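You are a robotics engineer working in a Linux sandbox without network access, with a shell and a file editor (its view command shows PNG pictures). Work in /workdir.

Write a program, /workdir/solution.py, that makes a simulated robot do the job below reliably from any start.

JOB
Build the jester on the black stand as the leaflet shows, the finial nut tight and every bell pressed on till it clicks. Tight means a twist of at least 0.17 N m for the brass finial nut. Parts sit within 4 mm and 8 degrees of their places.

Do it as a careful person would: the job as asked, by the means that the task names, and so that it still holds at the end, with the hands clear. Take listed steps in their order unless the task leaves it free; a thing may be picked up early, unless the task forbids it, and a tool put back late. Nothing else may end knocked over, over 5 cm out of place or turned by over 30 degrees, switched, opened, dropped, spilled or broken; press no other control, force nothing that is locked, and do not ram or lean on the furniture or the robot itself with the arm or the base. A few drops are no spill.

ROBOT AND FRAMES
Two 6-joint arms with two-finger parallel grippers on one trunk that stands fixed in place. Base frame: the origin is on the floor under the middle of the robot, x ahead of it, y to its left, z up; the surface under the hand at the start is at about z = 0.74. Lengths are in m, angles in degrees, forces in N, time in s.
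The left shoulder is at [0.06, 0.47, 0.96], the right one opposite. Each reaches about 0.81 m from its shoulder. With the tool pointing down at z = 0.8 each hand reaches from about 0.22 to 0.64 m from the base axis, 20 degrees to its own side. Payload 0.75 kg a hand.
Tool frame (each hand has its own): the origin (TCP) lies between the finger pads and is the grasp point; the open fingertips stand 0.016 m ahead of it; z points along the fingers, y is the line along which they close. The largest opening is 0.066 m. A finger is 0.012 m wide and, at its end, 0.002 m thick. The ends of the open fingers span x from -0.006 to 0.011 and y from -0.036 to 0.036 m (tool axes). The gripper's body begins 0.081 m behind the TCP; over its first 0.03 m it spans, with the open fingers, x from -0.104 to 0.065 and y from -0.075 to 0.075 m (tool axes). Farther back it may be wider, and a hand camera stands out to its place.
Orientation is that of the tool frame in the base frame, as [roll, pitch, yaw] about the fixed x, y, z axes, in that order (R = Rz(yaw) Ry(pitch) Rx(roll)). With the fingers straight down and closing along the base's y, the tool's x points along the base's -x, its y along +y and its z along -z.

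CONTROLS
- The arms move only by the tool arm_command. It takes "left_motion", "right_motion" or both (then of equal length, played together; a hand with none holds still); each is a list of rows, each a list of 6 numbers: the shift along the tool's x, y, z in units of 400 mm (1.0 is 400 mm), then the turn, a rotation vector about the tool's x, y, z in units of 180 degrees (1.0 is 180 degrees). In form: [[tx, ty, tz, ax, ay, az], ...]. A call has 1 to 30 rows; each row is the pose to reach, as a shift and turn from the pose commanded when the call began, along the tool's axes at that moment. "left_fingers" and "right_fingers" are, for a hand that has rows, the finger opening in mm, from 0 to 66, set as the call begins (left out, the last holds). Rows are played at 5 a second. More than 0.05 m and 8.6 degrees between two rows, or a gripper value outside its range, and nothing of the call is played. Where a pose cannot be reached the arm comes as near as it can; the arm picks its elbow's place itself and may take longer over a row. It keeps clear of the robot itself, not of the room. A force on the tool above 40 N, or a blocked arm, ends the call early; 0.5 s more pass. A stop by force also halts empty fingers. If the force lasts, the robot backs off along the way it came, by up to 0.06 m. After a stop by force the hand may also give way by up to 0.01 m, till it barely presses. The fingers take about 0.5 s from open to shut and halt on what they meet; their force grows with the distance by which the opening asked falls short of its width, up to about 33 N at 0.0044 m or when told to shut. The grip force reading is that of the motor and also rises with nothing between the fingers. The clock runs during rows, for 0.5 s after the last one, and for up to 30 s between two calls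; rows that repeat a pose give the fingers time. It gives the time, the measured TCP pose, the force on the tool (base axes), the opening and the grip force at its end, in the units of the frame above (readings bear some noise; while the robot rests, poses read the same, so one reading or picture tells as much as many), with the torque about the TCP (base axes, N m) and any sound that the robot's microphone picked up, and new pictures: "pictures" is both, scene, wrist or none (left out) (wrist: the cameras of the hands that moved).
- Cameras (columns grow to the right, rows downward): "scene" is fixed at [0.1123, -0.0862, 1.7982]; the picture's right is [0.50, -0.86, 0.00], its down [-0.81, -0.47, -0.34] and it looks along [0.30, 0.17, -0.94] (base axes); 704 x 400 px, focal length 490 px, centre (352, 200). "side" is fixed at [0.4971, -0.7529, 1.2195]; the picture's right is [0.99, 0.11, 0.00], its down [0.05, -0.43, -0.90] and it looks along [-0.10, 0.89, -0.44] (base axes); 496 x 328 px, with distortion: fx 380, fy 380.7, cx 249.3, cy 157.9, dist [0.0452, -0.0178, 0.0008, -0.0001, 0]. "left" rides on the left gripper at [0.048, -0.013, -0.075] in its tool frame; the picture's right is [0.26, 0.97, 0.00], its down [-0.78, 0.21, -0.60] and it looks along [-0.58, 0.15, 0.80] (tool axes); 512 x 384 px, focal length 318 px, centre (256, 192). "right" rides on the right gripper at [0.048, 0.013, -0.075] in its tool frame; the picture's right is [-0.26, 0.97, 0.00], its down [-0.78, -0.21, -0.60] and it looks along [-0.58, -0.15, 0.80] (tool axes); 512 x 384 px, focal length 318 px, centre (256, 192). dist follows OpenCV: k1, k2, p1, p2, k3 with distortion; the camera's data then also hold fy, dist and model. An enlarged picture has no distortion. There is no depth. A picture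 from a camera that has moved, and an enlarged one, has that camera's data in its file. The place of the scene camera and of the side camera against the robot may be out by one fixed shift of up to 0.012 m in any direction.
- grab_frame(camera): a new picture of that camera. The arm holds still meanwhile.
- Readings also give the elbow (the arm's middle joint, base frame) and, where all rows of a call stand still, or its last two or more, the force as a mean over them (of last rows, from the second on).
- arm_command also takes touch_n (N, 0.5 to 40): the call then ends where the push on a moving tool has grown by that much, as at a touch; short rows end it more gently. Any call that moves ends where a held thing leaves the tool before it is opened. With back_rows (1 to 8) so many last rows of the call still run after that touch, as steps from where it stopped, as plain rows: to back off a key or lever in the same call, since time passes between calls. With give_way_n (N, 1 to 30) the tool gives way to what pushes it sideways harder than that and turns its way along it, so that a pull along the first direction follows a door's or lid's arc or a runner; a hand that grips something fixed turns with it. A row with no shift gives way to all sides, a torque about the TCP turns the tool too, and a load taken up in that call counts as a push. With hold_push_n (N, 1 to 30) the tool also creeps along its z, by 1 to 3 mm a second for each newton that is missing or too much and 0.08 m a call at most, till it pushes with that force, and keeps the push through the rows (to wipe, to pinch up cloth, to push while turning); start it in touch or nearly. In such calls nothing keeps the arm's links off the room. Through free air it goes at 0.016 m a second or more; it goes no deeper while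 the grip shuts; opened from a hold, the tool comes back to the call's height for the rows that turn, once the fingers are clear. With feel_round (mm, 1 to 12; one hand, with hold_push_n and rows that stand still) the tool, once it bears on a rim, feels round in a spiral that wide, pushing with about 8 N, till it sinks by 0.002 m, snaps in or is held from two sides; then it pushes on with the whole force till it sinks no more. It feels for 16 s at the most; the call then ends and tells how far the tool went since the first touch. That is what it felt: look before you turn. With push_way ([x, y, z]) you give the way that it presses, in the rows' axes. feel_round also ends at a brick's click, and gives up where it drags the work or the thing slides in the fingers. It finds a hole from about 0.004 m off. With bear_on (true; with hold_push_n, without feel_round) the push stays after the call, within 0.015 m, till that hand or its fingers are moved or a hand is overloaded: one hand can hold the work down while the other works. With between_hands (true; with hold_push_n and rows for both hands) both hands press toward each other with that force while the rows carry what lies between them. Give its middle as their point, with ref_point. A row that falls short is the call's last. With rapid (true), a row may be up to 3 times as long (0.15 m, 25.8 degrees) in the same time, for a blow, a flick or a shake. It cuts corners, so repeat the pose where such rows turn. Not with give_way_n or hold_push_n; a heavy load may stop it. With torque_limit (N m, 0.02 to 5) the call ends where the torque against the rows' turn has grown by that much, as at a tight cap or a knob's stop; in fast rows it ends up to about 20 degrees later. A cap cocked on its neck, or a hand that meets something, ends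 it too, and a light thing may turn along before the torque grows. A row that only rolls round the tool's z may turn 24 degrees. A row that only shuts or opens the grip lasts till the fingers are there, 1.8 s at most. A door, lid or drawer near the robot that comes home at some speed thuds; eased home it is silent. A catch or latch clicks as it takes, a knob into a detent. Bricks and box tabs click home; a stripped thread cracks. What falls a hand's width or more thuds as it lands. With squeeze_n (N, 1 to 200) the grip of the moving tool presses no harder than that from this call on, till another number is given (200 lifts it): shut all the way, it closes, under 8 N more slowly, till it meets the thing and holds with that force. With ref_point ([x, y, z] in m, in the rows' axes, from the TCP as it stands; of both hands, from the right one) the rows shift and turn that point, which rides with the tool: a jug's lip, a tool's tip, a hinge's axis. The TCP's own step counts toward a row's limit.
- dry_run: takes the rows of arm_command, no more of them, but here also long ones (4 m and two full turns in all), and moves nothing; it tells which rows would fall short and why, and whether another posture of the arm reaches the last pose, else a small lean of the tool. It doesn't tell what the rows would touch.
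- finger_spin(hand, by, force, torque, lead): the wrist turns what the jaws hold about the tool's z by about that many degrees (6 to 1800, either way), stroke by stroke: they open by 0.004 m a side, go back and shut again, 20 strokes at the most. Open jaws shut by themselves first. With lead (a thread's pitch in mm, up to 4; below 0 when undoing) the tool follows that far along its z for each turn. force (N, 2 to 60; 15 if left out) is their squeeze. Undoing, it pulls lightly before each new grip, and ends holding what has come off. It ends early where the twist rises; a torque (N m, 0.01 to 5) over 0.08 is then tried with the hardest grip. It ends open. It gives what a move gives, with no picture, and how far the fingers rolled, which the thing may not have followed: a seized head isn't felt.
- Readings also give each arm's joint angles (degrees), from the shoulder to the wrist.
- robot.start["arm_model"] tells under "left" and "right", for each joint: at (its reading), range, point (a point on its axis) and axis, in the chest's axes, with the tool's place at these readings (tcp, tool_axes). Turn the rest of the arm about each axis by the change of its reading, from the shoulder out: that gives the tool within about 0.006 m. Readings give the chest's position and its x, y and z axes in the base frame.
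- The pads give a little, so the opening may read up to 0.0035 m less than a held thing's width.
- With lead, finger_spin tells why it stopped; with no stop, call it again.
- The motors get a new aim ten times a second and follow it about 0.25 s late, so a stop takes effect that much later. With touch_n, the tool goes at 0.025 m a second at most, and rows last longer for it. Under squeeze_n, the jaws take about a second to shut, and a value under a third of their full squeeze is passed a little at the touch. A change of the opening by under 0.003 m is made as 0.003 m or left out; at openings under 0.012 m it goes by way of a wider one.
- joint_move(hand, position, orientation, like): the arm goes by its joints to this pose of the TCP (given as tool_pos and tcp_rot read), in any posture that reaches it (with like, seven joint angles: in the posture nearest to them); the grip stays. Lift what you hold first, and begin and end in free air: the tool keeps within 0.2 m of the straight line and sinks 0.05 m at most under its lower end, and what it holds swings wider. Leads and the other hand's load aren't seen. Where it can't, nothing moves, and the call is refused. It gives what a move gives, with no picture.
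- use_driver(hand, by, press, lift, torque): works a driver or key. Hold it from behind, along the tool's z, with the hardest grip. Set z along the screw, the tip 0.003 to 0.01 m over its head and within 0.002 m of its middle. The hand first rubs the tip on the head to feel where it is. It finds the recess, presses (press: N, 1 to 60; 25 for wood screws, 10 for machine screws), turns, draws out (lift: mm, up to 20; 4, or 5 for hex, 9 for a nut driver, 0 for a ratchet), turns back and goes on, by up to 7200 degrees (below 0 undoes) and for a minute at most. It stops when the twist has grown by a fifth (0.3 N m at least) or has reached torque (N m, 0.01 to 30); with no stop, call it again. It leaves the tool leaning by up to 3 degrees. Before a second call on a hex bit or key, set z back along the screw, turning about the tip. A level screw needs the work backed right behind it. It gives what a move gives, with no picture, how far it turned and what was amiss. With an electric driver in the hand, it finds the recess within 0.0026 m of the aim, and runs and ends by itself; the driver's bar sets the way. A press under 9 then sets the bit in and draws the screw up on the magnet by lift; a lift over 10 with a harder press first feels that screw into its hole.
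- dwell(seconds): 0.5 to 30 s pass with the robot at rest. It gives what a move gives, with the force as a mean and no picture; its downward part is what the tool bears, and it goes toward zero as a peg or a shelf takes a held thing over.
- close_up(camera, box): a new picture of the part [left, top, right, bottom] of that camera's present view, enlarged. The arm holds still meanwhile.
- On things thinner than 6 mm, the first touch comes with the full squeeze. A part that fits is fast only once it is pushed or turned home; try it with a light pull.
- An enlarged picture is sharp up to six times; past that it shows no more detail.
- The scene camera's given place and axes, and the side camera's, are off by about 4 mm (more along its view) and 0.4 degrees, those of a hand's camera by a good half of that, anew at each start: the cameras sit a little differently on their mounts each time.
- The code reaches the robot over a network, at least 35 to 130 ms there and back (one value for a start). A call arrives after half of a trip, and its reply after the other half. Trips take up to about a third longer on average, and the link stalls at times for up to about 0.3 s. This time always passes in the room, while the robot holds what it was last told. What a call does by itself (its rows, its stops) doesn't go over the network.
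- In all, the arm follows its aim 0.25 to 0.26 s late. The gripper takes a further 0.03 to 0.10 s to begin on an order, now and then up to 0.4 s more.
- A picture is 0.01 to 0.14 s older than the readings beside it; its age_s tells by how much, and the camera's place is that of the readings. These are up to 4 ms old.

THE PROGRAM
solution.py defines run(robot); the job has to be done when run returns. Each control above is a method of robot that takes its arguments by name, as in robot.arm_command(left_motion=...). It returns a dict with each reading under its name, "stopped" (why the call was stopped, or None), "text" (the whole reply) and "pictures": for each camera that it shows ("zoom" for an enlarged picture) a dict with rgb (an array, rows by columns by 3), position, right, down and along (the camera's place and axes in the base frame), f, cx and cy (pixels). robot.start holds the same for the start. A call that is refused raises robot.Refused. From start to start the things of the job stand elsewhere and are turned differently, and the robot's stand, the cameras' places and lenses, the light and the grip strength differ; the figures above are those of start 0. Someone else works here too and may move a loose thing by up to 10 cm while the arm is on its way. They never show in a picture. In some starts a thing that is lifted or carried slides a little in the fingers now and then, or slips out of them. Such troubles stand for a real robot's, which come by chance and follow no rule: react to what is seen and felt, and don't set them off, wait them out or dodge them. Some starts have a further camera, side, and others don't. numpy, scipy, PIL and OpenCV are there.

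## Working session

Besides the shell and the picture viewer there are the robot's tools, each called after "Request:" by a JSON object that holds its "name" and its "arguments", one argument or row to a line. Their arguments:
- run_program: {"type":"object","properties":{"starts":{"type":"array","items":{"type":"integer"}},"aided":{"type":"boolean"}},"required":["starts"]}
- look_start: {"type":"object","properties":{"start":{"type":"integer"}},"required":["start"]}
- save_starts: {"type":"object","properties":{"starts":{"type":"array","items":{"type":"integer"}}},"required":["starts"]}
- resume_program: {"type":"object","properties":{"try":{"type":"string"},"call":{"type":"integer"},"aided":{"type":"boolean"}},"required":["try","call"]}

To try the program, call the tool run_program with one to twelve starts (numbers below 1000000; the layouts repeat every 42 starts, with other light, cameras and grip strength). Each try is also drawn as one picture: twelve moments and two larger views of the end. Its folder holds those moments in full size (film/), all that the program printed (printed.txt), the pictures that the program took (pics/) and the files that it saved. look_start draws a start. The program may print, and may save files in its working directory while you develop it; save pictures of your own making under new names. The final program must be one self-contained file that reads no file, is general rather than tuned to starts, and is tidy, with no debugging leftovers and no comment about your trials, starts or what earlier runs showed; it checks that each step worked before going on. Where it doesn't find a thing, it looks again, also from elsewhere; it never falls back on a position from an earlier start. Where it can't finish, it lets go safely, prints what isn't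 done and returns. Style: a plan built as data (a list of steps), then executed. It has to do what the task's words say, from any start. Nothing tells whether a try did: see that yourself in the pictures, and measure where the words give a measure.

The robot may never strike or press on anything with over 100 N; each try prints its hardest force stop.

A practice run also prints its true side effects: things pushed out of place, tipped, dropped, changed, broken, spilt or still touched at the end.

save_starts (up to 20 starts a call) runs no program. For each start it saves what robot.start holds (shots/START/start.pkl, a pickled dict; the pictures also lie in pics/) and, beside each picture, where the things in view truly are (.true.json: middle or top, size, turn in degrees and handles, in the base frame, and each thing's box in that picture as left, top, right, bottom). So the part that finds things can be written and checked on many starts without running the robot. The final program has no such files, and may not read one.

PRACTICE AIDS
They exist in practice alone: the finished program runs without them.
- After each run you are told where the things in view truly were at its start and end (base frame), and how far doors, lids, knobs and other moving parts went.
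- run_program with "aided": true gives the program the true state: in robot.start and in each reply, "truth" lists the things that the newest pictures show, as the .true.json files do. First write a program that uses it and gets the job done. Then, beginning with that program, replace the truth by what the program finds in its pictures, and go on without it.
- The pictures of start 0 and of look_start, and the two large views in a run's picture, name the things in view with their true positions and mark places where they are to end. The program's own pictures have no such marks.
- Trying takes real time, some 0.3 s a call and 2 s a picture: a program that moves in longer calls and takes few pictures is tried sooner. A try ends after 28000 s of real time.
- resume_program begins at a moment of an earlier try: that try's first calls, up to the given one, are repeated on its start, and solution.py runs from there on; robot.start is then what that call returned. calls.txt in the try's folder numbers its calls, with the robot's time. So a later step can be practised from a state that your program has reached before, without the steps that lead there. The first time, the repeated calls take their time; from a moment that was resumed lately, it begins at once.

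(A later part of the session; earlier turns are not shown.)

```bash
cd /workdir && wc -l src/*.py exp/*.py && cat src/a_geometry.py src/b_shapes.py
```

```text
  115 src/a_geometry.py
  273 src/b_shapes.py
  112 src/c_chain.py
  197 src/d_picture.py
  147 src/e_fit.py
  146 src/f_arm.py
  166 src/g_bench.py
  155 src/h_search.py
   60 src/i_handling.py
   44 exp/dev0.py
   25 exp/e1.py
   18 exp/e10.py
    7 exp/e11.py
   19 exp/e12.py
   26 exp/e13.py
   17 exp/e14.py
   19 exp/e15.py
   23 exp/e2.py
   25 exp/e3.py
   24 exp/e4.py
   25 exp/e5.py
   33 exp/e6.py
   44 exp/e7.py
   27 exp/e8.py
   12 exp/e9.py
   24 exp/h0.py
 1783 total
"""Builds the jester on its stand, step by step as the leaflet shows."""
import itertools
import re
from dataclasses import dataclass

import cv2
import numpy as np
from numpy.linalg import norm
from scipy.interpolate import CubicSpline
from scipy.ndimage import gaussian_filter1d
from scipy.spatial import cKDTree
from scipy.spatial.transform import Rotation

MM = 1e-3
DEG = np.pi / 180
X, Y, Z = np.eye(3)
TABLE_Z = 0.740
MAT_Z = 0.749
MAT_HALF = np.array([0.16, 0.40])
FULLY_OPEN = 0.066


class Setback(Exception):
    """An attempt did not work; the step may be tried again."""


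# ---------------------------------------------------------------- frames

def unit(v):
    v = np.asarray(v, float)
    return v / np.maximum(norm(v, axis=-1, keepdims=True), 1e-12)


def dot(a, b):
    return np.einsum('...i,...i', a, b)


def frame(rotvec=(0, 0, 0), origin=(0, 0, 0)):
    """4 x 4 frames from rotation vectors and origins; both may be stacks."""
    rotvec, origin = np.broadcast_arrays(np.asarray(rotvec, float), np.asarray(origin, float))
    lead = rotvec.shape[:-1]
    out = np.zeros(lead + (4, 4))
    out[..., :3, :3] = Rotation.from_rotvec(rotvec.reshape(-1, 3).copy()).as_matrix().reshape(lead + (3, 3))
    out[..., :3, 3] = origin
    out[..., 3, 3] = 1
    return out


def axes(x, y, z, origin):
    columns = np.stack(np.broadcast_arrays(x, y, z, origin), -1)
    return np.concatenate([columns, np.broadcast_to([0, 0, 0, 1.], columns.shape[:-2] + (1, 4))], -2)


def shift(by):
    return axes(X, Y, Z, np.asarray(by, float))


def turn(axis, angle):
    return frame(np.multiply.outer(angle, axis))


def inverse(pose):
    return np.linalg.inv(pose)


def origin(pose):
    return pose[..., :3, 3]


def swing(pose, vectors):
    return vectors @ np.swapaxes(pose[..., :3, :3], -1, -2)


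def carry(pose, points):
    points = np.asarray(points, float)
    return swing(pose, points) + (origin(pose) if points.ndim == 1 else origin(pose)[..., None, :])


def rotvec_of(pose):
    return Rotation.from_matrix(pose[..., :3, :3].reshape(-1, 3, 3)).as_rotvec().reshape(pose.shape[:-2] + (3,))


def gap(start, end):
    """Shift and turn (outer axes, about the frame's own origin) that lead from start to end."""
    return np.concatenate([origin(end) - origin(start), rotvec_of(end @ inverse(start))], -1)


def nudged(pose, step):
    """The converse of gap."""
    step = np.asarray(step, float)
    out = frame(step[..., 3:]) @ pose
    out[..., :3, 3] = origin(pose) + step[..., :3]
    return out


def spread(metres, degrees):
    """Covariance of a pose from the standard deviations of its shift and turn."""
    return np.diag(np.r_[np.broadcast_to(metres, 3), np.broadcast_to(degrees, 3) * DEG] ** 2)


def azimuth(v):
    return np.arctan2(v[..., 1], v[..., 0])


def wrapped(value, period=2 * np.pi):
    return (value + period / 2) % period - period / 2


def lattice(*ranges):
    return np.array(list(itertools.product(*ranges)), float)


def tool_axes(heading, tilt, roll=0.):
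    """Fingers down, leaning by tilt toward the heading, then rolled about themselves."""
    return turn(Z, heading) @ turn(Y, np.pi - np.asarray(tilt)) @ turn(Z, roll)


# ---------------------------------------------------------------- shapes

ANY, PURPLE, YELLOW, RED, GREEN, WHITE, DARK, WOOD, SILVER = PAINTS = range(9)


def polygon(radii, count):
    """Points round a closed outline whose corners lie at equal angles."""
    angles = np.linspace(0, 2 * np.pi, len(radii) + 1)
    corners = np.append(radii, radii[0]) * np.exp(1j * angles)
    return np.interp(np.arange(count) * 2 * np.pi / count, angles, corners)


def square(side):
    return [side / 2, side / 2 ** 0.5] * 4


def loft(sections, paints, count=32, at=(0, 0)):
    """Level outlines (radius or corner radii, height; in mm), and the paint between each two."""
    rings = []
    for radii, height in sections:
        flat = polygon(radii if np.ndim(radii) else [radii] * count, count) + complex(*at)
        rings.append(np.stack([flat.real, flat.imag, np.full(count, height)], -1))
    return np.array(rings) * MM, paints


def bar(sections, paint=DARK):
    """A closed run of rectangles (height, x from, x to, y from, y to; in mm)."""
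    rings = [[(x1, y0, z), (x1, y1, z), (x0, y1, z), (x0, y0, z)] for z, x0, x1, y0, y1 in sections]
    ends = [0.99 * np.mean(ring, 0) + 0.01 * np.array(ring) for ring in (rings[0], rings[-1])]
    return np.array(ends[:1] + rings + ends[1:]) * MM, paint


def subdivided(counts):
    """For items cut into so many pieces: each piece's item, and the share of it at the piece's middle."""
    item = np.repeat(np.arange(len(counts)), counts)
    return item, (np.arange(len(item)) - (np.cumsum(counts) - counts)[item] + 0.5) / counts[item]


class Shape:
    """A painted surface of four-cornered faces, with points along its edges and all over its skin."""

    def __init__(self, *lofts, grain=2 * MM):
        quads, paints, neighbours = [], [], []
        for rings, paint in lofts:
            ahead = np.roll(rings, -1, 1)
            faces = np.stack([rings[:-1], ahead[:-1], ahead[1:], rings[1:]], 2)
            index = sum(map(len, quads)) + np.arange(faces[..., 0, 0].size).reshape(faces.shape[:2])
            neighbours.append(np.stack([np.roll(index, -1, 1), np.r_[index[1:], index[-1:]]], -1).reshape(-1, 2))
            paints.append(np.array([np.broadcast_to(p, index.shape[1]) for p in
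                                    (paint if isinstance(paint, list) else [paint] * len(index))]).ravel())
            quads.append(faces.reshape(-1, 4, 3))
        self.quads, self.paints = np.concatenate(quads), np.concatenate(paints)
        a, b, c, d = np.moveaxis(self.quads, 1, 0)
        self.normals = unit(np.cross(c - a, d - b))
        self.middle = (a.min(0) + c.max(0)) / 2
        self.radius = norm(self.quads - self.middle, axis=-1).max()

        starts, runs = np.r_[b, c], np.r_[c - b, d - c]
        lengths = norm(runs, axis=1)
        counts = (lengths / (0.7 * grain)).astype(int) + 1
        edge, share = subdivided(counts)
        self.points, self.runs = starts[edge] + share[:, None] * runs[edge], (runs / counts[:, None])[edge]
        self.sides = np.stack([np.tile(np.arange(len(a)), 2), np.concatenate(neighbours).T.ravel()], -1)[edge]
        self.marked = ((dot(*self.normals[self.sides.T]) < np.cos(28 * DEG))
                       | np.not_equal(*self.paints[self.sides.T]))

        face, u = subdivided((np.maximum(norm(b - a, axis=1), norm(c - d, axis=1)) * 2 / grain).astype(int) + 1)
        low, high = a[face] + u[:, None] * (b - a)[face], d[face] + u[:, None] * (c - d)[face]
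        strip, v = subdivided((norm(high - low, axis=1) * 2 / grain).astype(int) + 1)
        skin = low[strip] + v[:, None] * (high - low)[strip]
        kept = sparse(skin, grain)
        self.skin, self.skin_faces = skin[kept], face[strip[kept]]


def sparse(points, grain):
    """The numbers of some of the points, about a grain apart."""
    return np.unique(np.round(points / grain) @ [1, 1e3, 1e6], return_index=True)[1]


def thinned(points, grain):
    return points[sparse(points, grain)]


def ring_of(radius, count, first=0.):
    angles = first + np.arange(count) * 2 * np.pi / count
    return radius * np.stack([np.cos(angles), np.sin(angles)], -1)


def bored(sections, paints, count=32):
    """A loft with the square hole for the post through it."""
    ends = [(square(8.4), sections[k][1]) for k in (0, -1)]
    return loft(ends[:1] + sections + ends[::-1], [ANY] + paints + [DARK], count)


def dots(radius):
    return [loft([(1.8, 4), (1.8, 4.02), (0.01, 4.02)], WHITE, 8, at) for at in ring_of(radius, 8)]


def pin(x, y, z):
    return loft([(2.4, z), (2.4, z + 3), (1.2, z + PIN_LENGTH), (0.01, z + PIN_LENGTH)], ANY, 12, (x, y))


def ruff_shape():
    rim, field = [58, 42.2, 76, 42.2] * 4, [55.2, 39.4, 70.6, 39.4] * 4
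    plate = bored([(rim, 0), (rim, 4), (field, 4), (15, 4), (15, 14.6), (11, 16)], [YELLOW] * 2 + [PURPLE] * 4)
    return Shape(plate, *dots(39), *[pin(*at) for at in RUFF_PINS])


def frill_shape():
    rim = [45, 29.1] * 8
    return Shape(bored([(rim, 0), (rim, 4), (13, 4), (13, 11.6), (9.5, 13)], [YELLOW] * 5), *dots(30.4))


def head_shape():
    heights = np.linspace(0, 56, 15)
    radii = CubicSpline(np.linspace(0, 56, 7), [12.7, 23.15, 26.55, 27.87, 27.7, 26.35, 24])(heights)
    face = np.where(abs(wrapped(np.arange(0.5, 48) * 7.5 - 45, 360)) < 97.5, WHITE, DARK)
    return Shape(bored(list(zip(radii, heights)), [face] * 15, 48))


def crown_shape():
    band = bored([(29.4, 0), (29.5, 2.5), (30.1, 18.2), (30.2, 20.4), (28.6, 22)], [YELLOW, ANY, YELLOW, RED, RED], 48)
    hole = [(square(8.5), 22.02), (square(8.4), 22.02), (0.01, 22.02)]
    return Shape(band, *[loft(hole, [RED, DARK], 8, at) for at in ring_of(CROWN_HOLE[0], 4)])


def nut_shape():
    sections = [(0.01, 0), (11.3, 0), (12.3, 1.2), (12.3, 13.7), (4.8, 17.7), (6.5, 22), (4, 26.2), (0.01, 26.8)]
    return Shape(loft(sections, YELLOW), grain=1.5 * MM)


def bell_shape(radius, middle, paint):
    def arc(start, end, count):
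        return [(radius * np.cos(a), middle + radius * np.sin(a)) for a in np.linspace(start, end, count)]

    body = arc(-np.arccos(6.1 / radius), -0.07, 5) + [(radius + 0.55, middle)] + arc(0.07, 1.57, 9)
    return Shape(loft([(0.01, 0), (6.1, 0)] + body, paint, 24), grain=1.5 * MM)


def horn_line(u):
    """Middle, direction and radius (mm) of a horn, from its foot (0) to its tip (6)."""
    knots = [(0, 0, 3, 8.4), (1.3, 0, 16, 8.4), (7.3, 0, 28, 7.7), (15.5, 0, 35.8, 7.05), (26, 0, 42.7, 6.3),
             (35, 0, 51.5, 5.3), (HORN_PIN[0], 0, HORN_PIN[2] - 1.8, 4.7)]
    line = CubicSpline(range(7), knots, bc_type=((1, [0, 0, 12.5, 0]), (1, [0, 0, 10, 0])))
    return line(u)[:, :3], unit(line(u, 1)[:, :3]), line(u)[:, 3]


def horn_shape(paint):
    middles, ways, radii = horn_line(np.linspace(0, 6, 25))
    rings = middles[:, None] + radii[:, None, None] * (ring_of(1, 20) @ np.stack([np.cross(Y, ways), 0 * ways + Y], 1))
    tenon = loft([(0.01, -TENON), (square(5.6), -TENON), (square(8), 3 - TENON), (square(8), 0)], WOOD, 8)
    bands = [loft([(0.01, low), (radius, low), (radius, high), (0.01, high)], YELLOW, 20, (x, 0))
             for x, radius, low, high in ((0, 8.4, 0, 3), (HORN_PIN[0], 5.3, HORN_PIN[2] - 1.8, HORN_PIN[2]))]
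    return Shape((rings * MM, paint), tenon, *bands, pin(*HORN_PIN), grain=1.5 * MM)


def stand_shape():
    foot = loft([(70, 0), (70, 12), (60, 15), (24.3, 17.3), (19.8, 29), (22, 37), (22, 38), (square(8), 38)], DARK, 48)
    post = loft([(square(8), 38), (square(8), 141), (square(5.6), 144), (0.01, 144)], YELLOW, 8)
    return Shape(foot, post, loft([(2.9, 144), (2.9, 154.4), (1.9, 156), (0.01, 156)], YELLOW, 16))


def leaflet_shape():
    """With its prop; only the foot of the page is painted, as the hands' cameras see little more."""
    sections = [(height, 0.577 * height, 155, -210, 210) for height in (0, 60, 260)]
    return Shape(bar(sections, [ANY, (ANY, ANY, WHITE, ANY), ANY, ANY]), grain=6 * MM)


def finger_shape(sides, opening=0):
    """One finger or both; only the edges of the front part are exact, so only those are kept."""
    rim = [(-1.4, 16), (8.4, 16), (20, -37.5), (28, -42), (31, -50), (24, -72), (-20, -72), (-25, -50), (-22, -37.5)]
    slot = [(2.1, -1.6), (2.2, -1.6), (9, -37.5), (11, -43), (19, -50), (19, -53), (-13, -53), (-13, -50), (-12, -37.5)]
    inner, outer = [7, 5.75, -0.1], [26, 22.7, 1.9]
    rings = np.array([[(x, opening / 2 + np.interp(z, [-72, -37.5, 16], depths), z) for x, z in outline]
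                      for outline, depths in ((rim, inner), (rim, outer), (slot, outer), (slot, inner), (rim, inner),
                                              (rim, np.add(inner, 0.01)))])
    shape = Shape(*[(rings[:, ::side] * [MM, side * MM, MM], DARK) for side in sides], grain=3 * MM)
    front = shape.points[:, 2] > -26 * MM
    shape.points, shape.runs, shape.sides, shape.marked = (
        values[front] for values in (shape.points, shape.runs, shape.sides, shape.marked))
    shape.skin = np.r_[shape.points, thinned(shape.skin, 7 * MM)]
    return shape


PIN_LENGTH = 4.5
TENON = 18
RUFF_PINS = np.c_[ring_of(57, 4, 45 * DEG), [4] * 4]
CROWN_HOLE = np.array([22, 0, 22])
HORN_PIN = np.array([36.6, 0, 61.8])
FINGERS = {side: finger_shape([side]) for side in (1, -1)}
OPEN = finger_shape((1, -1), 66.4)
FINGERTIP = np.array([3.3, 0, 16]) * MM
PALM = Shape(bar([(-101, -19, 27, -76, 76), (-74, -19, 27, -76, 76)]),
             bar([(-94, 27, 66, -26, 26), (-72, 42, 62, -26, 26)]),
             bar([(-136, -39, 14, -18, 18), (-86, -39, 14, -18, 18)]),
             bar([(-140, -80, -39, -22, 22), (-120, -108, -39, -22, 22), (-96, -98, -90, -22, 22)]),
             loft([(1, -235), (38, -225), (38, -136), (1, -136)], DARK, 8), grain=12 * MM)
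FOREARM = Shape(bar([(-30, -20, 290, -35, 35), (30, -20, 290, -35, 35)]), grain=25 * MM)


# ---------------------------------------------------------------- kinds of things and how they are held

@dataclass(eq=False)
class Kind:
    """clarity: the share of its edges that a good close picture shows; lean: how far it may lie tilted;
    grasps: tool frames in its own, each with the width between the fingers and a cost."""
    name: str
    shape: Shape
    paint: int
    symmetry: int
    clarity: float
    lean: int = 0
    grasps: np.ndarray = None
    widths: np.ndarray = None
    costs: np.ndarray = None


@dataclass(eq=False)
class Thing:
    kind: Kind
    pose: np.ndarray
    built: bool = False

    @property
    def body(self):
        return self.kind.shape, self.pose

    @property
    def middle(self):
        return carry(self.pose, self.kind.shape.middle)


def round_grasps(width, height, floor):
    """Across a round body at a height, the fingertips staying above the floor (mm)."""
    heading, pitch = lattice(range(0, 360, 15), np.arange(-52.5, 53, 7.5)).T * DEG
    beyond = np.minimum((height - floor - 5 * abs(np.sin(pitch))) / np.cos(pitch), height - floor) * MM
    grasps = shift(height * MM * Z) @ tool_axes(heading, pitch) @ shift(beyond[:, None] * Z - FINGERTIP)
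    return grasps, np.full(len(grasps), width * MM), 2.5 * (pitch - 0.1) ** 2


def horn_grasps():
    """Across the horn anywhere along it, where the rest of it stays clear of the fingers."""
    u, roll, pitch, flip = lattice(np.arange(0.6, 4.3, 0.6), np.arange(0, 360, 15) * DEG,
                                   np.arange(-60, 61, 12) * DEG, [0, np.pi]).T
    middles, ways, radii = horn_line(u)
    grasps = (axes(ways, Y, np.cross(ways, Y), middles * MM) @ turn(X, roll) @ tool_axes(0., pitch, flip)
              @ shift((5 - 2.5 * abs(np.sin(pitch)))[:, None] * MM * Z - FINGERTIP))
    line, _, girths = horn_line(np.linspace(0, 6, 31))
    line, girths = np.r_[line, [-8 * Z, -15 * Z]], np.r_[girths, 5, 5]
    x, y, z = np.moveaxis(carry(inverse(grasps), line * MM) - FINGERTIP, -1, 0) / MM
    outside = np.hypot(np.maximum(z, 0), np.maximum(abs(x) - 5 + 0.3 * np.minimum(z, 0), 0))
    bulge = abs(y) + np.sqrt(np.maximum(girths ** 2 - outside ** 2, 0)) + 0.1 * np.minimum(z + 5, 0)
    excess = np.where(outside < girths, bulge, 0).max(1) - radii
    costs = pitch ** 2 + 0.6 * np.maximum(excess, 0) + 0.15 * (u - 2.2) ** 2
    return grasps[excess < 1.3], 2 * MM * radii[excess < 1.3], costs[excess < 1.3]


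ROUND = 24
LEAFLET = Kind('leaflet', leaflet_shape(), WHITE, 1, 0.6)
RACK = Kind('rack', Shape(bar([(z, -50, 50, -110, 110) for z in (0, 24)], WOOD), grain=3 * MM), WOOD, 2, 0.8)
STAND = Kind('stand', stand_shape(), DARK, 4, 0.7)
RUFF = Kind('ruff', ruff_shape(), PURPLE, 4, 0.22, 5, *round_grasps(30, 11, 5.5))
FRILL = Kind('frill', frill_shape(), YELLOW, 4, 0.55, 10, *round_grasps(26, 9.5, 5.2))
HEAD = Kind('head', head_shape(), WHITE, 1, 0.65, 120, *round_grasps(55.6, 31, 20))
CROWN = Kind('crown', crown_shape(), RED, 4, 0.3, 10, *round_grasps(59.6, 12, 4))
NUT = Kind('nut', nut_shape(), YELLOW, ROUND, 0.7, 120, *round_grasps(24.6, 9, 3))
SILVER_BELL = Kind('silver bell', bell_shape(9.4, 12.2, SILVER), SILVER, ROUND, 0.7, 150, *round_grasps(19, 12.2, 5.5))
GOLD_BELL = Kind('gold bell', bell_shape(8.4, 11.3, YELLOW), YELLOW, ROUND, 0.7, 150, *round_grasps(17, 11.3, 5))
RED_HORN = Kind('red horn', horn_shape(RED), RED, 1, 0.7, 150, *horn_grasps())
GREEN_HORN = Kind('green horn', horn_shape(GREEN), GREEN, 1, 0.65, 150, *horn_grasps())
HORNS, BELLS = (RED_HORN, GREEN_HORN), (SILVER_BELL, GOLD_BELL)
```

```bash
cd /workdir && cat src/c_chain.py src/d_picture.py
```

```text
# ---------------------------------------------------------------- kinematics

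JOINT_AXES = np.array([Z, Y, Y, X, Y, X])
TOOL_AXES = axes(-Z, Y, X, np.zeros(3))
JOINT_LIMITS = np.array([[-170, -95, 22, -165, 14, -168], [170, 67, 170, 165, 121, 168]]) * DEG


class Chain:
    """An arm's geometry: as its motors read it, and as it truly is once calibrated."""

    def __init__(self, model, chest, mount):
        points = np.array(model['point'])
        self.shoulder = points[1] + chest
        self.upper, self.fore = norm(points[3] - points[1]), norm(points[5] - points[3])
        self.hand = norm(model['tcp'] - points[5])
        rise = points[3] - points[1]
        self.crook = np.arctan2(dot(np.cross(Z, rise), model['axis'][1]), rise[2]) - model['at'][1] * DEG
        self.links = np.array([shift(self.shoulder), np.eye(4),
                               shift(carry(turn(Y, self.crook), self.upper * Z)) @ turn(Y, -np.pi / 2),
                               shift(self.fore * X), np.eye(4), np.eye(4)])
        self.last_link = shift(self.hand * X) @ TOOL_AXES
        self.mount, self.seat = mount, np.eye(4)
        self.assume(np.zeros((7, 6)))
        doubt = np.tile([1 * MM] * 3 + [0.15 * DEG] * 3, (7, 1))
        doubt[:6, 3:] += JOINT_AXES * np.array([[1], [1], [1], [3], [3], [4]]) * DEG
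        doubt[0] = [15 * MM, 15 * MM, 5 * MM, 0.5 * DEG, 0.5 * DEG, 1.5 * DEG]
        doubt[6] = [2.5 * MM] * 3 + [0.25 * DEG] * 3
        self.doubt = doubt.ravel()
        self.covariance = np.diag(self.doubt ** 2)

    def assume(self, errors):
        """Takes these shifts and turns of the six links and of the camera for the true ones."""
        flaws = frame(errors[:, 3:], errors[:, :3])
        self.errors, self.true_links, self.lens = errors, self.links @ flaws[:6], self.mount @ self.seat @ flaws[6]

    def frames(self, q, true=True):
        """The frame before each joint, then the tool's."""
        out, pose = [], np.eye(4)
        turns = frame(q[..., None] * JOINT_AXES)
        for k, link in enumerate(self.true_links if true else self.links):
            out.append(pose @ link)
            pose = out[k] @ turns[..., k, :, :]
        return out + [pose @ self.last_link]

    def tool(self, q, true=True):
        return self.frames(q, true)[6]

    def jacobian(self, q, point=(0, 0, 0)):
        """Shift and turn, for each joint, of a point that rides with the tool."""
        frames = self.frames(q)
        ways = np.array([swing(f, axis) for f, axis in zip(frames, JOINT_AXES)])
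        arms = carry(frames[6], point) - origin(np.array(frames[:6]))
        return np.vstack([np.cross(ways, arms).T, ways.T])

    def read_joints(self, pose):
        """Joint angles at which the motors read this tool pose; elbow up and wrist bent down."""
        wrist = origin(pose) - self.hand * pose[..., :3, 2] - self.shoulder
        far = norm(wrist, axis=-1)
        bend = np.arccos(np.clip((far ** 2 - self.upper ** 2 - self.fore ** 2) / (2 * self.upper * self.fore), -1, 1))
        lean = np.arccos(wrist[..., 2] / far) - np.arctan2(self.fore * np.sin(bend),
                                                           self.upper + self.fore * np.cos(bend))
        waist = azimuth(wrist)
        r = turn(Y, np.pi / 2 - lean - bend) @ turn(Z, -waist) @ pose @ TOOL_AXES.T
        return np.stack([waist, lean - self.crook, bend + self.crook, np.arctan2(r[..., 1, 0], -r[..., 2, 0]),
                         np.arccos(np.clip(r[..., 0, 0], -1, 1)), np.arctan2(r[..., 0, 1], r[..., 0, 2])], -1)

    def joints(self, pose):
        """Joint angles that truly bring the tool to this pose."""
        q = self.read_joints(pose)
        for _ in range(3):
            q = self.read_joints(pose @ inverse(self.tool(q)) @ self.tool(q, true=False))
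        return q

    def predict(self, q):
        """The camera's true pose, and how it depends on the errors."""
        frames = self.frames(q)
        camera = frames[6] @ self.lens
        blocks = []
        for f in frames[:6] + [camera]:
            ways = np.broadcast_to(swing(f, np.eye(3)), camera[..., :3, :3].shape)
            blocks.append(np.block([[ways, 0 * ways], [np.cross(ways, origin(camera - f)[..., None, :]), ways]]))
        return camera, np.concatenate(blocks, -2).swapaxes(-1, -2)

    def calibrate(self, sightings):
        """Fits the errors to (joint angles, camera pose seen, its covariance); returns each one's misfit."""
        q, seen, covariances = map(np.array, zip(*sightings))
        weights = np.linalg.inv(covariances + READING_NOISE)
        for wariness in (0, 0, 0.05, 0.05):
            cameras, slopes = self.predict(q)
            offs = gap(cameras, seen)
            misfits = np.einsum('ni,nij,nj->n', offs, weights, offs)
            weighted = slopes.swapaxes(1, 2) @ weights / (1 + wariness * misfits)[:, None, None]
            self.covariance = np.linalg.inv(np.diag(self.doubt ** -2.) + (weighted @ slopes).sum(0))
            pull = np.einsum('nij,nj->i', weighted, offs) - self.errors.ravel() / self.doubt ** 2
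            self.assume(self.errors + (self.covariance @ pull).reshape(7, 6))
        return misfits


READING_NOISE = spread(0.25 * MM, 0.05)


def leeway(q):
    """How far the nearest joint is from its limit."""
    return np.minimum(q - JOINT_LIMITS[0], JOINT_LIMITS[1] - q).min(-1)


def strain(q):
    """How awkward a posture is; infinite where the arm cannot take it."""
    cost = (q[..., 3] / 1.6) ** 2 + (q[..., 5] / 2.8) ** 2 + np.exp(-leeway(q) / (12 * DEG))
    return np.where(leeway(q) > 0, cost, np.inf)


# ---------------------------------------------------------------- pictures and the mat's grid

GRID_PITCH = 0.05
GRID_LINES = (np.array([-150.5, -100, -50, 0, 50, 100, 150.5]) * MM,
              np.r_[-390.8, np.arange(-350, 351, 50), 390.2] * MM)
MAT_COLOUR = np.array([110., 126., 126.])


def stated_pose(data):
    pose = axes(data['right'], data['down'], data['along'], data['position'])
    return frame(rotvec_of(pose), origin(pose))


def sample(image, uv):
    """Bilinear samples of an image at a stack of pixel places; nothing outside."""
    flat = np.clip(uv.reshape(-1, 2), -9, 9999).astype(np.float32)
    rows = np.resize(flat, (len(flat) // 1024 + 1, 1024, 2))
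    values = cv2.remap(image, rows, None, cv2.INTER_LINEAR)
    return values.reshape((-1,) + image.shape[2:])[:len(flat)].reshape(uv.shape[:-1] + image.shape[2:])


def ramp(value, low, high):
    return np.clip((value - low) / (high - low), 0, 1)


def likenesses(colours):
    """For each paint, how well these colours go with it (0 to 1)."""
    if not colours.size:
        return np.zeros((len(PAINTS),) + colours.shape[:-1])
    hue, depth, light = np.moveaxis(cv2.cvtColor(colours, cv2.COLOR_RGB2HSV), -1, 0)

    def tint(middle, half, least):
        return ramp(abs(wrapped(hue - middle, 360)), 1.5 * half, half) * ramp(depth, least - 0.12, least)

    pale = ramp(depth, 0.36, 0.26)
    return np.array([np.ones_like(hue), tint(272, 22, 0.3), tint(47, 14, 0.58), tint(353, 14, 0.42),
                     tint(148, 22, 0.42), pale * ramp(light, 95, 135), ramp(light, 110, 70),
                     tint(36, 13, 0.25) * ramp(depth, 0.75, 0.62), np.ones_like(hue)])


class Picture:
    """A picture with its camera's pose, its colours balanced by gain."""

    def __init__(self, data, pose, gain=1.):
        self.rgb = (data['rgb'] * gain).astype(np.float32)
        self.focal = data['f']
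        self.centre = np.array([data['cx'], data['cy']]) - 0.5
        self.size = np.array(self.rgb.shape[1::-1])
        self.pose = pose
        self.hands = []
        self.slack = 0.4 * MM
        self.blurs = {}

    def blurred(self, stride):
        level = round(2 * np.log2(stride))
        if level not in self.blurs:
            self.blurs[level] = cv2.GaussianBlur(self.rgb, (0, 0), 0.6 * 2 ** (level / 2))
        return self.blurs[level]

    def project(self, points):
        local = (points - origin(self.pose)) @ self.pose[:3, :3]
        return local[..., :2] / np.maximum(local[..., 2:], 1e-4) * self.focal + self.centre

    def shows(self, uv, margin=2):
        return ((uv > margin) & (uv < self.size - 1 - margin)).all(-1)

    def local_rays(self, uv):
        return np.concatenate([(uv - self.centre) / self.focal, np.ones(uv.shape[:-1] + (1,))], -1)

    def on_level(self, uv, height):
        return on_level(self.pose, self.local_rays(uv), height)

    def pixels(self, stride):
        rows, columns = np.mgrid[0:self.size[1]:stride, 0:self.size[0]:stride]
        return np.stack([columns.ravel(), rows.ravel()], -1)

    def covered(self, bodies):
        """The pixels that show any of the (shape, pose) bodies, with a small margin."""
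        mask = np.zeros(self.rgb.shape[:2], np.uint8)
        for shape, pose in bodies:
            corners = carry(pose, shape.quads[:, 0])
            corners = corners[carry(inverse(self.pose), corners)[:, 2] > 5 * MM]
            if len(corners):
                cv2.fillConvexPoly(mask, cv2.convexHull(np.round(self.project(corners)).astype(np.int32)), 1)
        return cv2.dilate(mask, np.ones((7, 7))) > 0

    def balance(self, places):
        """The gain that gives the mat its colour, if most of these places that are not hidden show it."""
        colours = sample(self.rgb, self.project(places))
        return MAT_COLOUR / np.median(colours[colours[:, 1] > 0.6 * np.percentile(colours[colours[:, 1] > 0, 1], 75)], 0)

    def ground(self):
        """+1 where the picture has the mat's colour, -1 where it has the table's."""
        red, green, blue = np.moveaxis(cv2.GaussianBlur(self.rgb, (0, 0), 1.5) + 1, -1, 0)
        mat = (red < 1.08 * blue) & (blue < 1.45 * red) & (green ** 2 > 0.95 * red * blue) & (abs(green - 125) < 55)
        wood = (red > 1.25 * blue) & (red < 2.1 * blue) & (green > 95)
        return mat.astype(np.float32) - wood

    def grid_points(self, reach):
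        """Middles of the thin light lines on the mat, and the direction across each."""
        width = max(1.3, 0.0005 * self.focal / reach)
        light = cv2.GaussianBlur(np.log(self.rgb.sum(2) + 10), (0, 0), width)
        dy, dx = np.gradient(light)
        (dxy, dxx), dyy = np.gradient(dx), np.gradient(dy, axis=0)
        angle = 0.5 * np.arctan2(-2 * dxy, dyy - dxx)
        split = np.hypot((dxx - dyy) / 2, dxy)
        curve = (dxx + dyy) / 2 - split - 1e-9
        offset = -(dx * np.cos(angle) + dy * np.sin(angle)) / curve
        on_mat = cv2.erode((self.ground() > 0).astype(np.uint8), np.ones((int(7 * width),) * 2), borderValue=0) > 0
        strength = -curve * width ** 2
        floor = max(0.007, 3 * np.median(abs(strength[on_mat]))) if on_mat.any() else 1
        rows, columns = np.nonzero(on_mat & (abs(offset) < 0.55) & (strength > floor) & (split > -0.3 * curve))
        across = np.stack([np.cos(angle[rows, columns]), np.sin(angle[rows, columns])], -1)
        return np.stack([columns, rows], -1) + across * offset[rows, columns, None], across


def on_level(pose, local_rays, height):
    """Where rays from a camera meet a level plane."""
    rays, start = swing(pose, local_rays), origin(pose)[..., None, :]
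    return start + rays * (height - start[..., 2:]) / np.minimum(rays[..., 2:], -1e-3)


def box_sum(image, size):
    return cv2.boxFilter(image, -1, size, normalize=False, borderType=cv2.BORDER_CONSTANT)


def find_mat(pictures):
    """The mat's frame as a fixed camera shows it, and the share of the mat that is seen."""
    cell = 4 * MM
    xs, ys = np.arange(0.15, 0.85, cell), np.arange(-0.8, 0.8, cell)
    ground = np.sign(sum(picture.ground() for picture in pictures))
    inner = tuple(int(n) | 1 for n in 2 * MAT_HALF[::-1] / cell)
    outer = tuple(n + 12 for n in inner)
    places = np.stack(np.broadcast_arrays(xs[:, None], ys, MAT_Z), -1)
    found = []
    for yaw in np.arange(-8, 8.1, 0.5) * DEG:
        turned = carry(turn(Z, yaw), places)
        plan = sample(ground, pictures[0].project(turned))
        inside = box_sum(plan, inner)
        score = 3 * inside - 2 * box_sum(plan, outer)
        best = np.unravel_index(score.argmax(), score.shape)
        found.append((score[best], frame(yaw * Z, turned[best]), inside[best] / np.prod(inner)))
    return max(found, key=lambda f: f[0])[1:]


def grid_guess(picture, rays, along, pose):
    """A first camera pose over the mat (in its frame) when the given one may be several degrees out."""
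    tilts = np.arange(-6, 6.1, 2)
    poses = nudged(pose, lattice([0], [0], [-0.006, 0.006], tilts * DEG, tilts * DEG, np.arange(-12, 12.1, 1.5) * DEG))
    stride = len(rays) // 700 + 1
    rays, along = rays[::stride], along[::stride]
    run = abs(on_level(pose, along, 0) - on_level(pose, rays, 0))
    family = np.stack([run[:, 0] < run[:, 1], run[:, 0] >= run[:, 1]], -1)
    waves = (np.exp(2j * np.pi / GRID_PITCH * on_level(poses, rays, 0)[..., :2]) * family).sum(1)
    best = abs(waves).sum(1).argmax()
    slides = (lattice([-1, 0, 1], [-1, 0, 1]) - np.angle(waves[best]) / (2 * np.pi)) * GRID_PITCH
    pixels = picture.pixels(4)
    places = on_level(poses[best], picture.local_rays(pixels), 0)[:, :2]
    inside = (abs(places + slides[:, None]) < MAT_HALF).all(-1)
    agreement = inside @ sample(picture.ground(), pixels) - 2000 * norm(slides, axis=1)
    return shift(np.r_[slides[agreement.argmax()], 0]) @ poses[best]


def locate_on_grid(picture, mat, covariance):
    """The camera's pose as the mat's grid shows it, with its covariance; None if the grid doesn't tell."""
    start = pose = inverse(mat) @ picture.pose
    uv, across = picture.grid_points(1.2 * pose[2, 3])
    near = norm(on_level(pose, picture.local_rays(uv), 0) - origin(pose), axis=1) < min(0.55, 3.5 * pose[2, 3])
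    if near.sum() < 150:
        return None
    uv, across = uv[near], across[near]
    rays, along = picture.local_rays(uv), picture.local_rays(uv + across[:, ::-1] * [-1, 1])
    beside = picture.local_rays(uv + across)
    if np.trace(covariance[3:, 3:]) > (1.2 * DEG) ** 2:
        pose = grid_guess(picture, rays, along, pose)
    prior = np.linalg.inv(100 * covariance)
    for tolerance in (6, 5, 4, 3, 2, 1.5, 1, 0.7, 0.5, 0.5):
        places = on_level(pose, rays, 0)
        run = abs(unit(on_level(pose, along, 0) - places))
        normals = np.where(run[:, :1] < run[:, 1:2], X, Y)
        offs = [places[:, k, None] - GRID_LINES[k] for k in (0, 1)]
        offs = np.stack([o[np.arange(len(o)), abs(o).argmin(1)] for o in offs], -1)
        pixel = abs(dot(on_level(pose, beside, 0) - places, normals)) + 1e-6
        misses = dot(offs, normals[:, :2]) / pixel
        arms = places - origin(pose)
        pushes = normals - Z * (dot(arms, normals) / arms[:, 2])[:, None]
        slope = np.hstack([pushes, np.cross(arms, pushes)]) / pixel[:, None]
        usable = (run[:, :2].min(1) < 0.3) & (abs(places[:, :2]) < MAT_HALF).all(1)
        weights = usable / (1 + (misses / tolerance) ** 2) ** 2 / 0.8 ** 2
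        normal = slope.T @ (slope * weights[:, None]) + prior
        pose = nudged(pose, np.linalg.solve(normal, prior @ gap(pose, start) - slope.T @ (weights * misses)))
    if (usable & (abs(misses) < 0.8)).sum() < max(120, 0.4 * len(uv)):
        return None
    to_room = np.kron(np.eye(2), mat[:3, :3])
    return mat @ pose, to_room @ np.linalg.inv(normal) @ to_room.T
```

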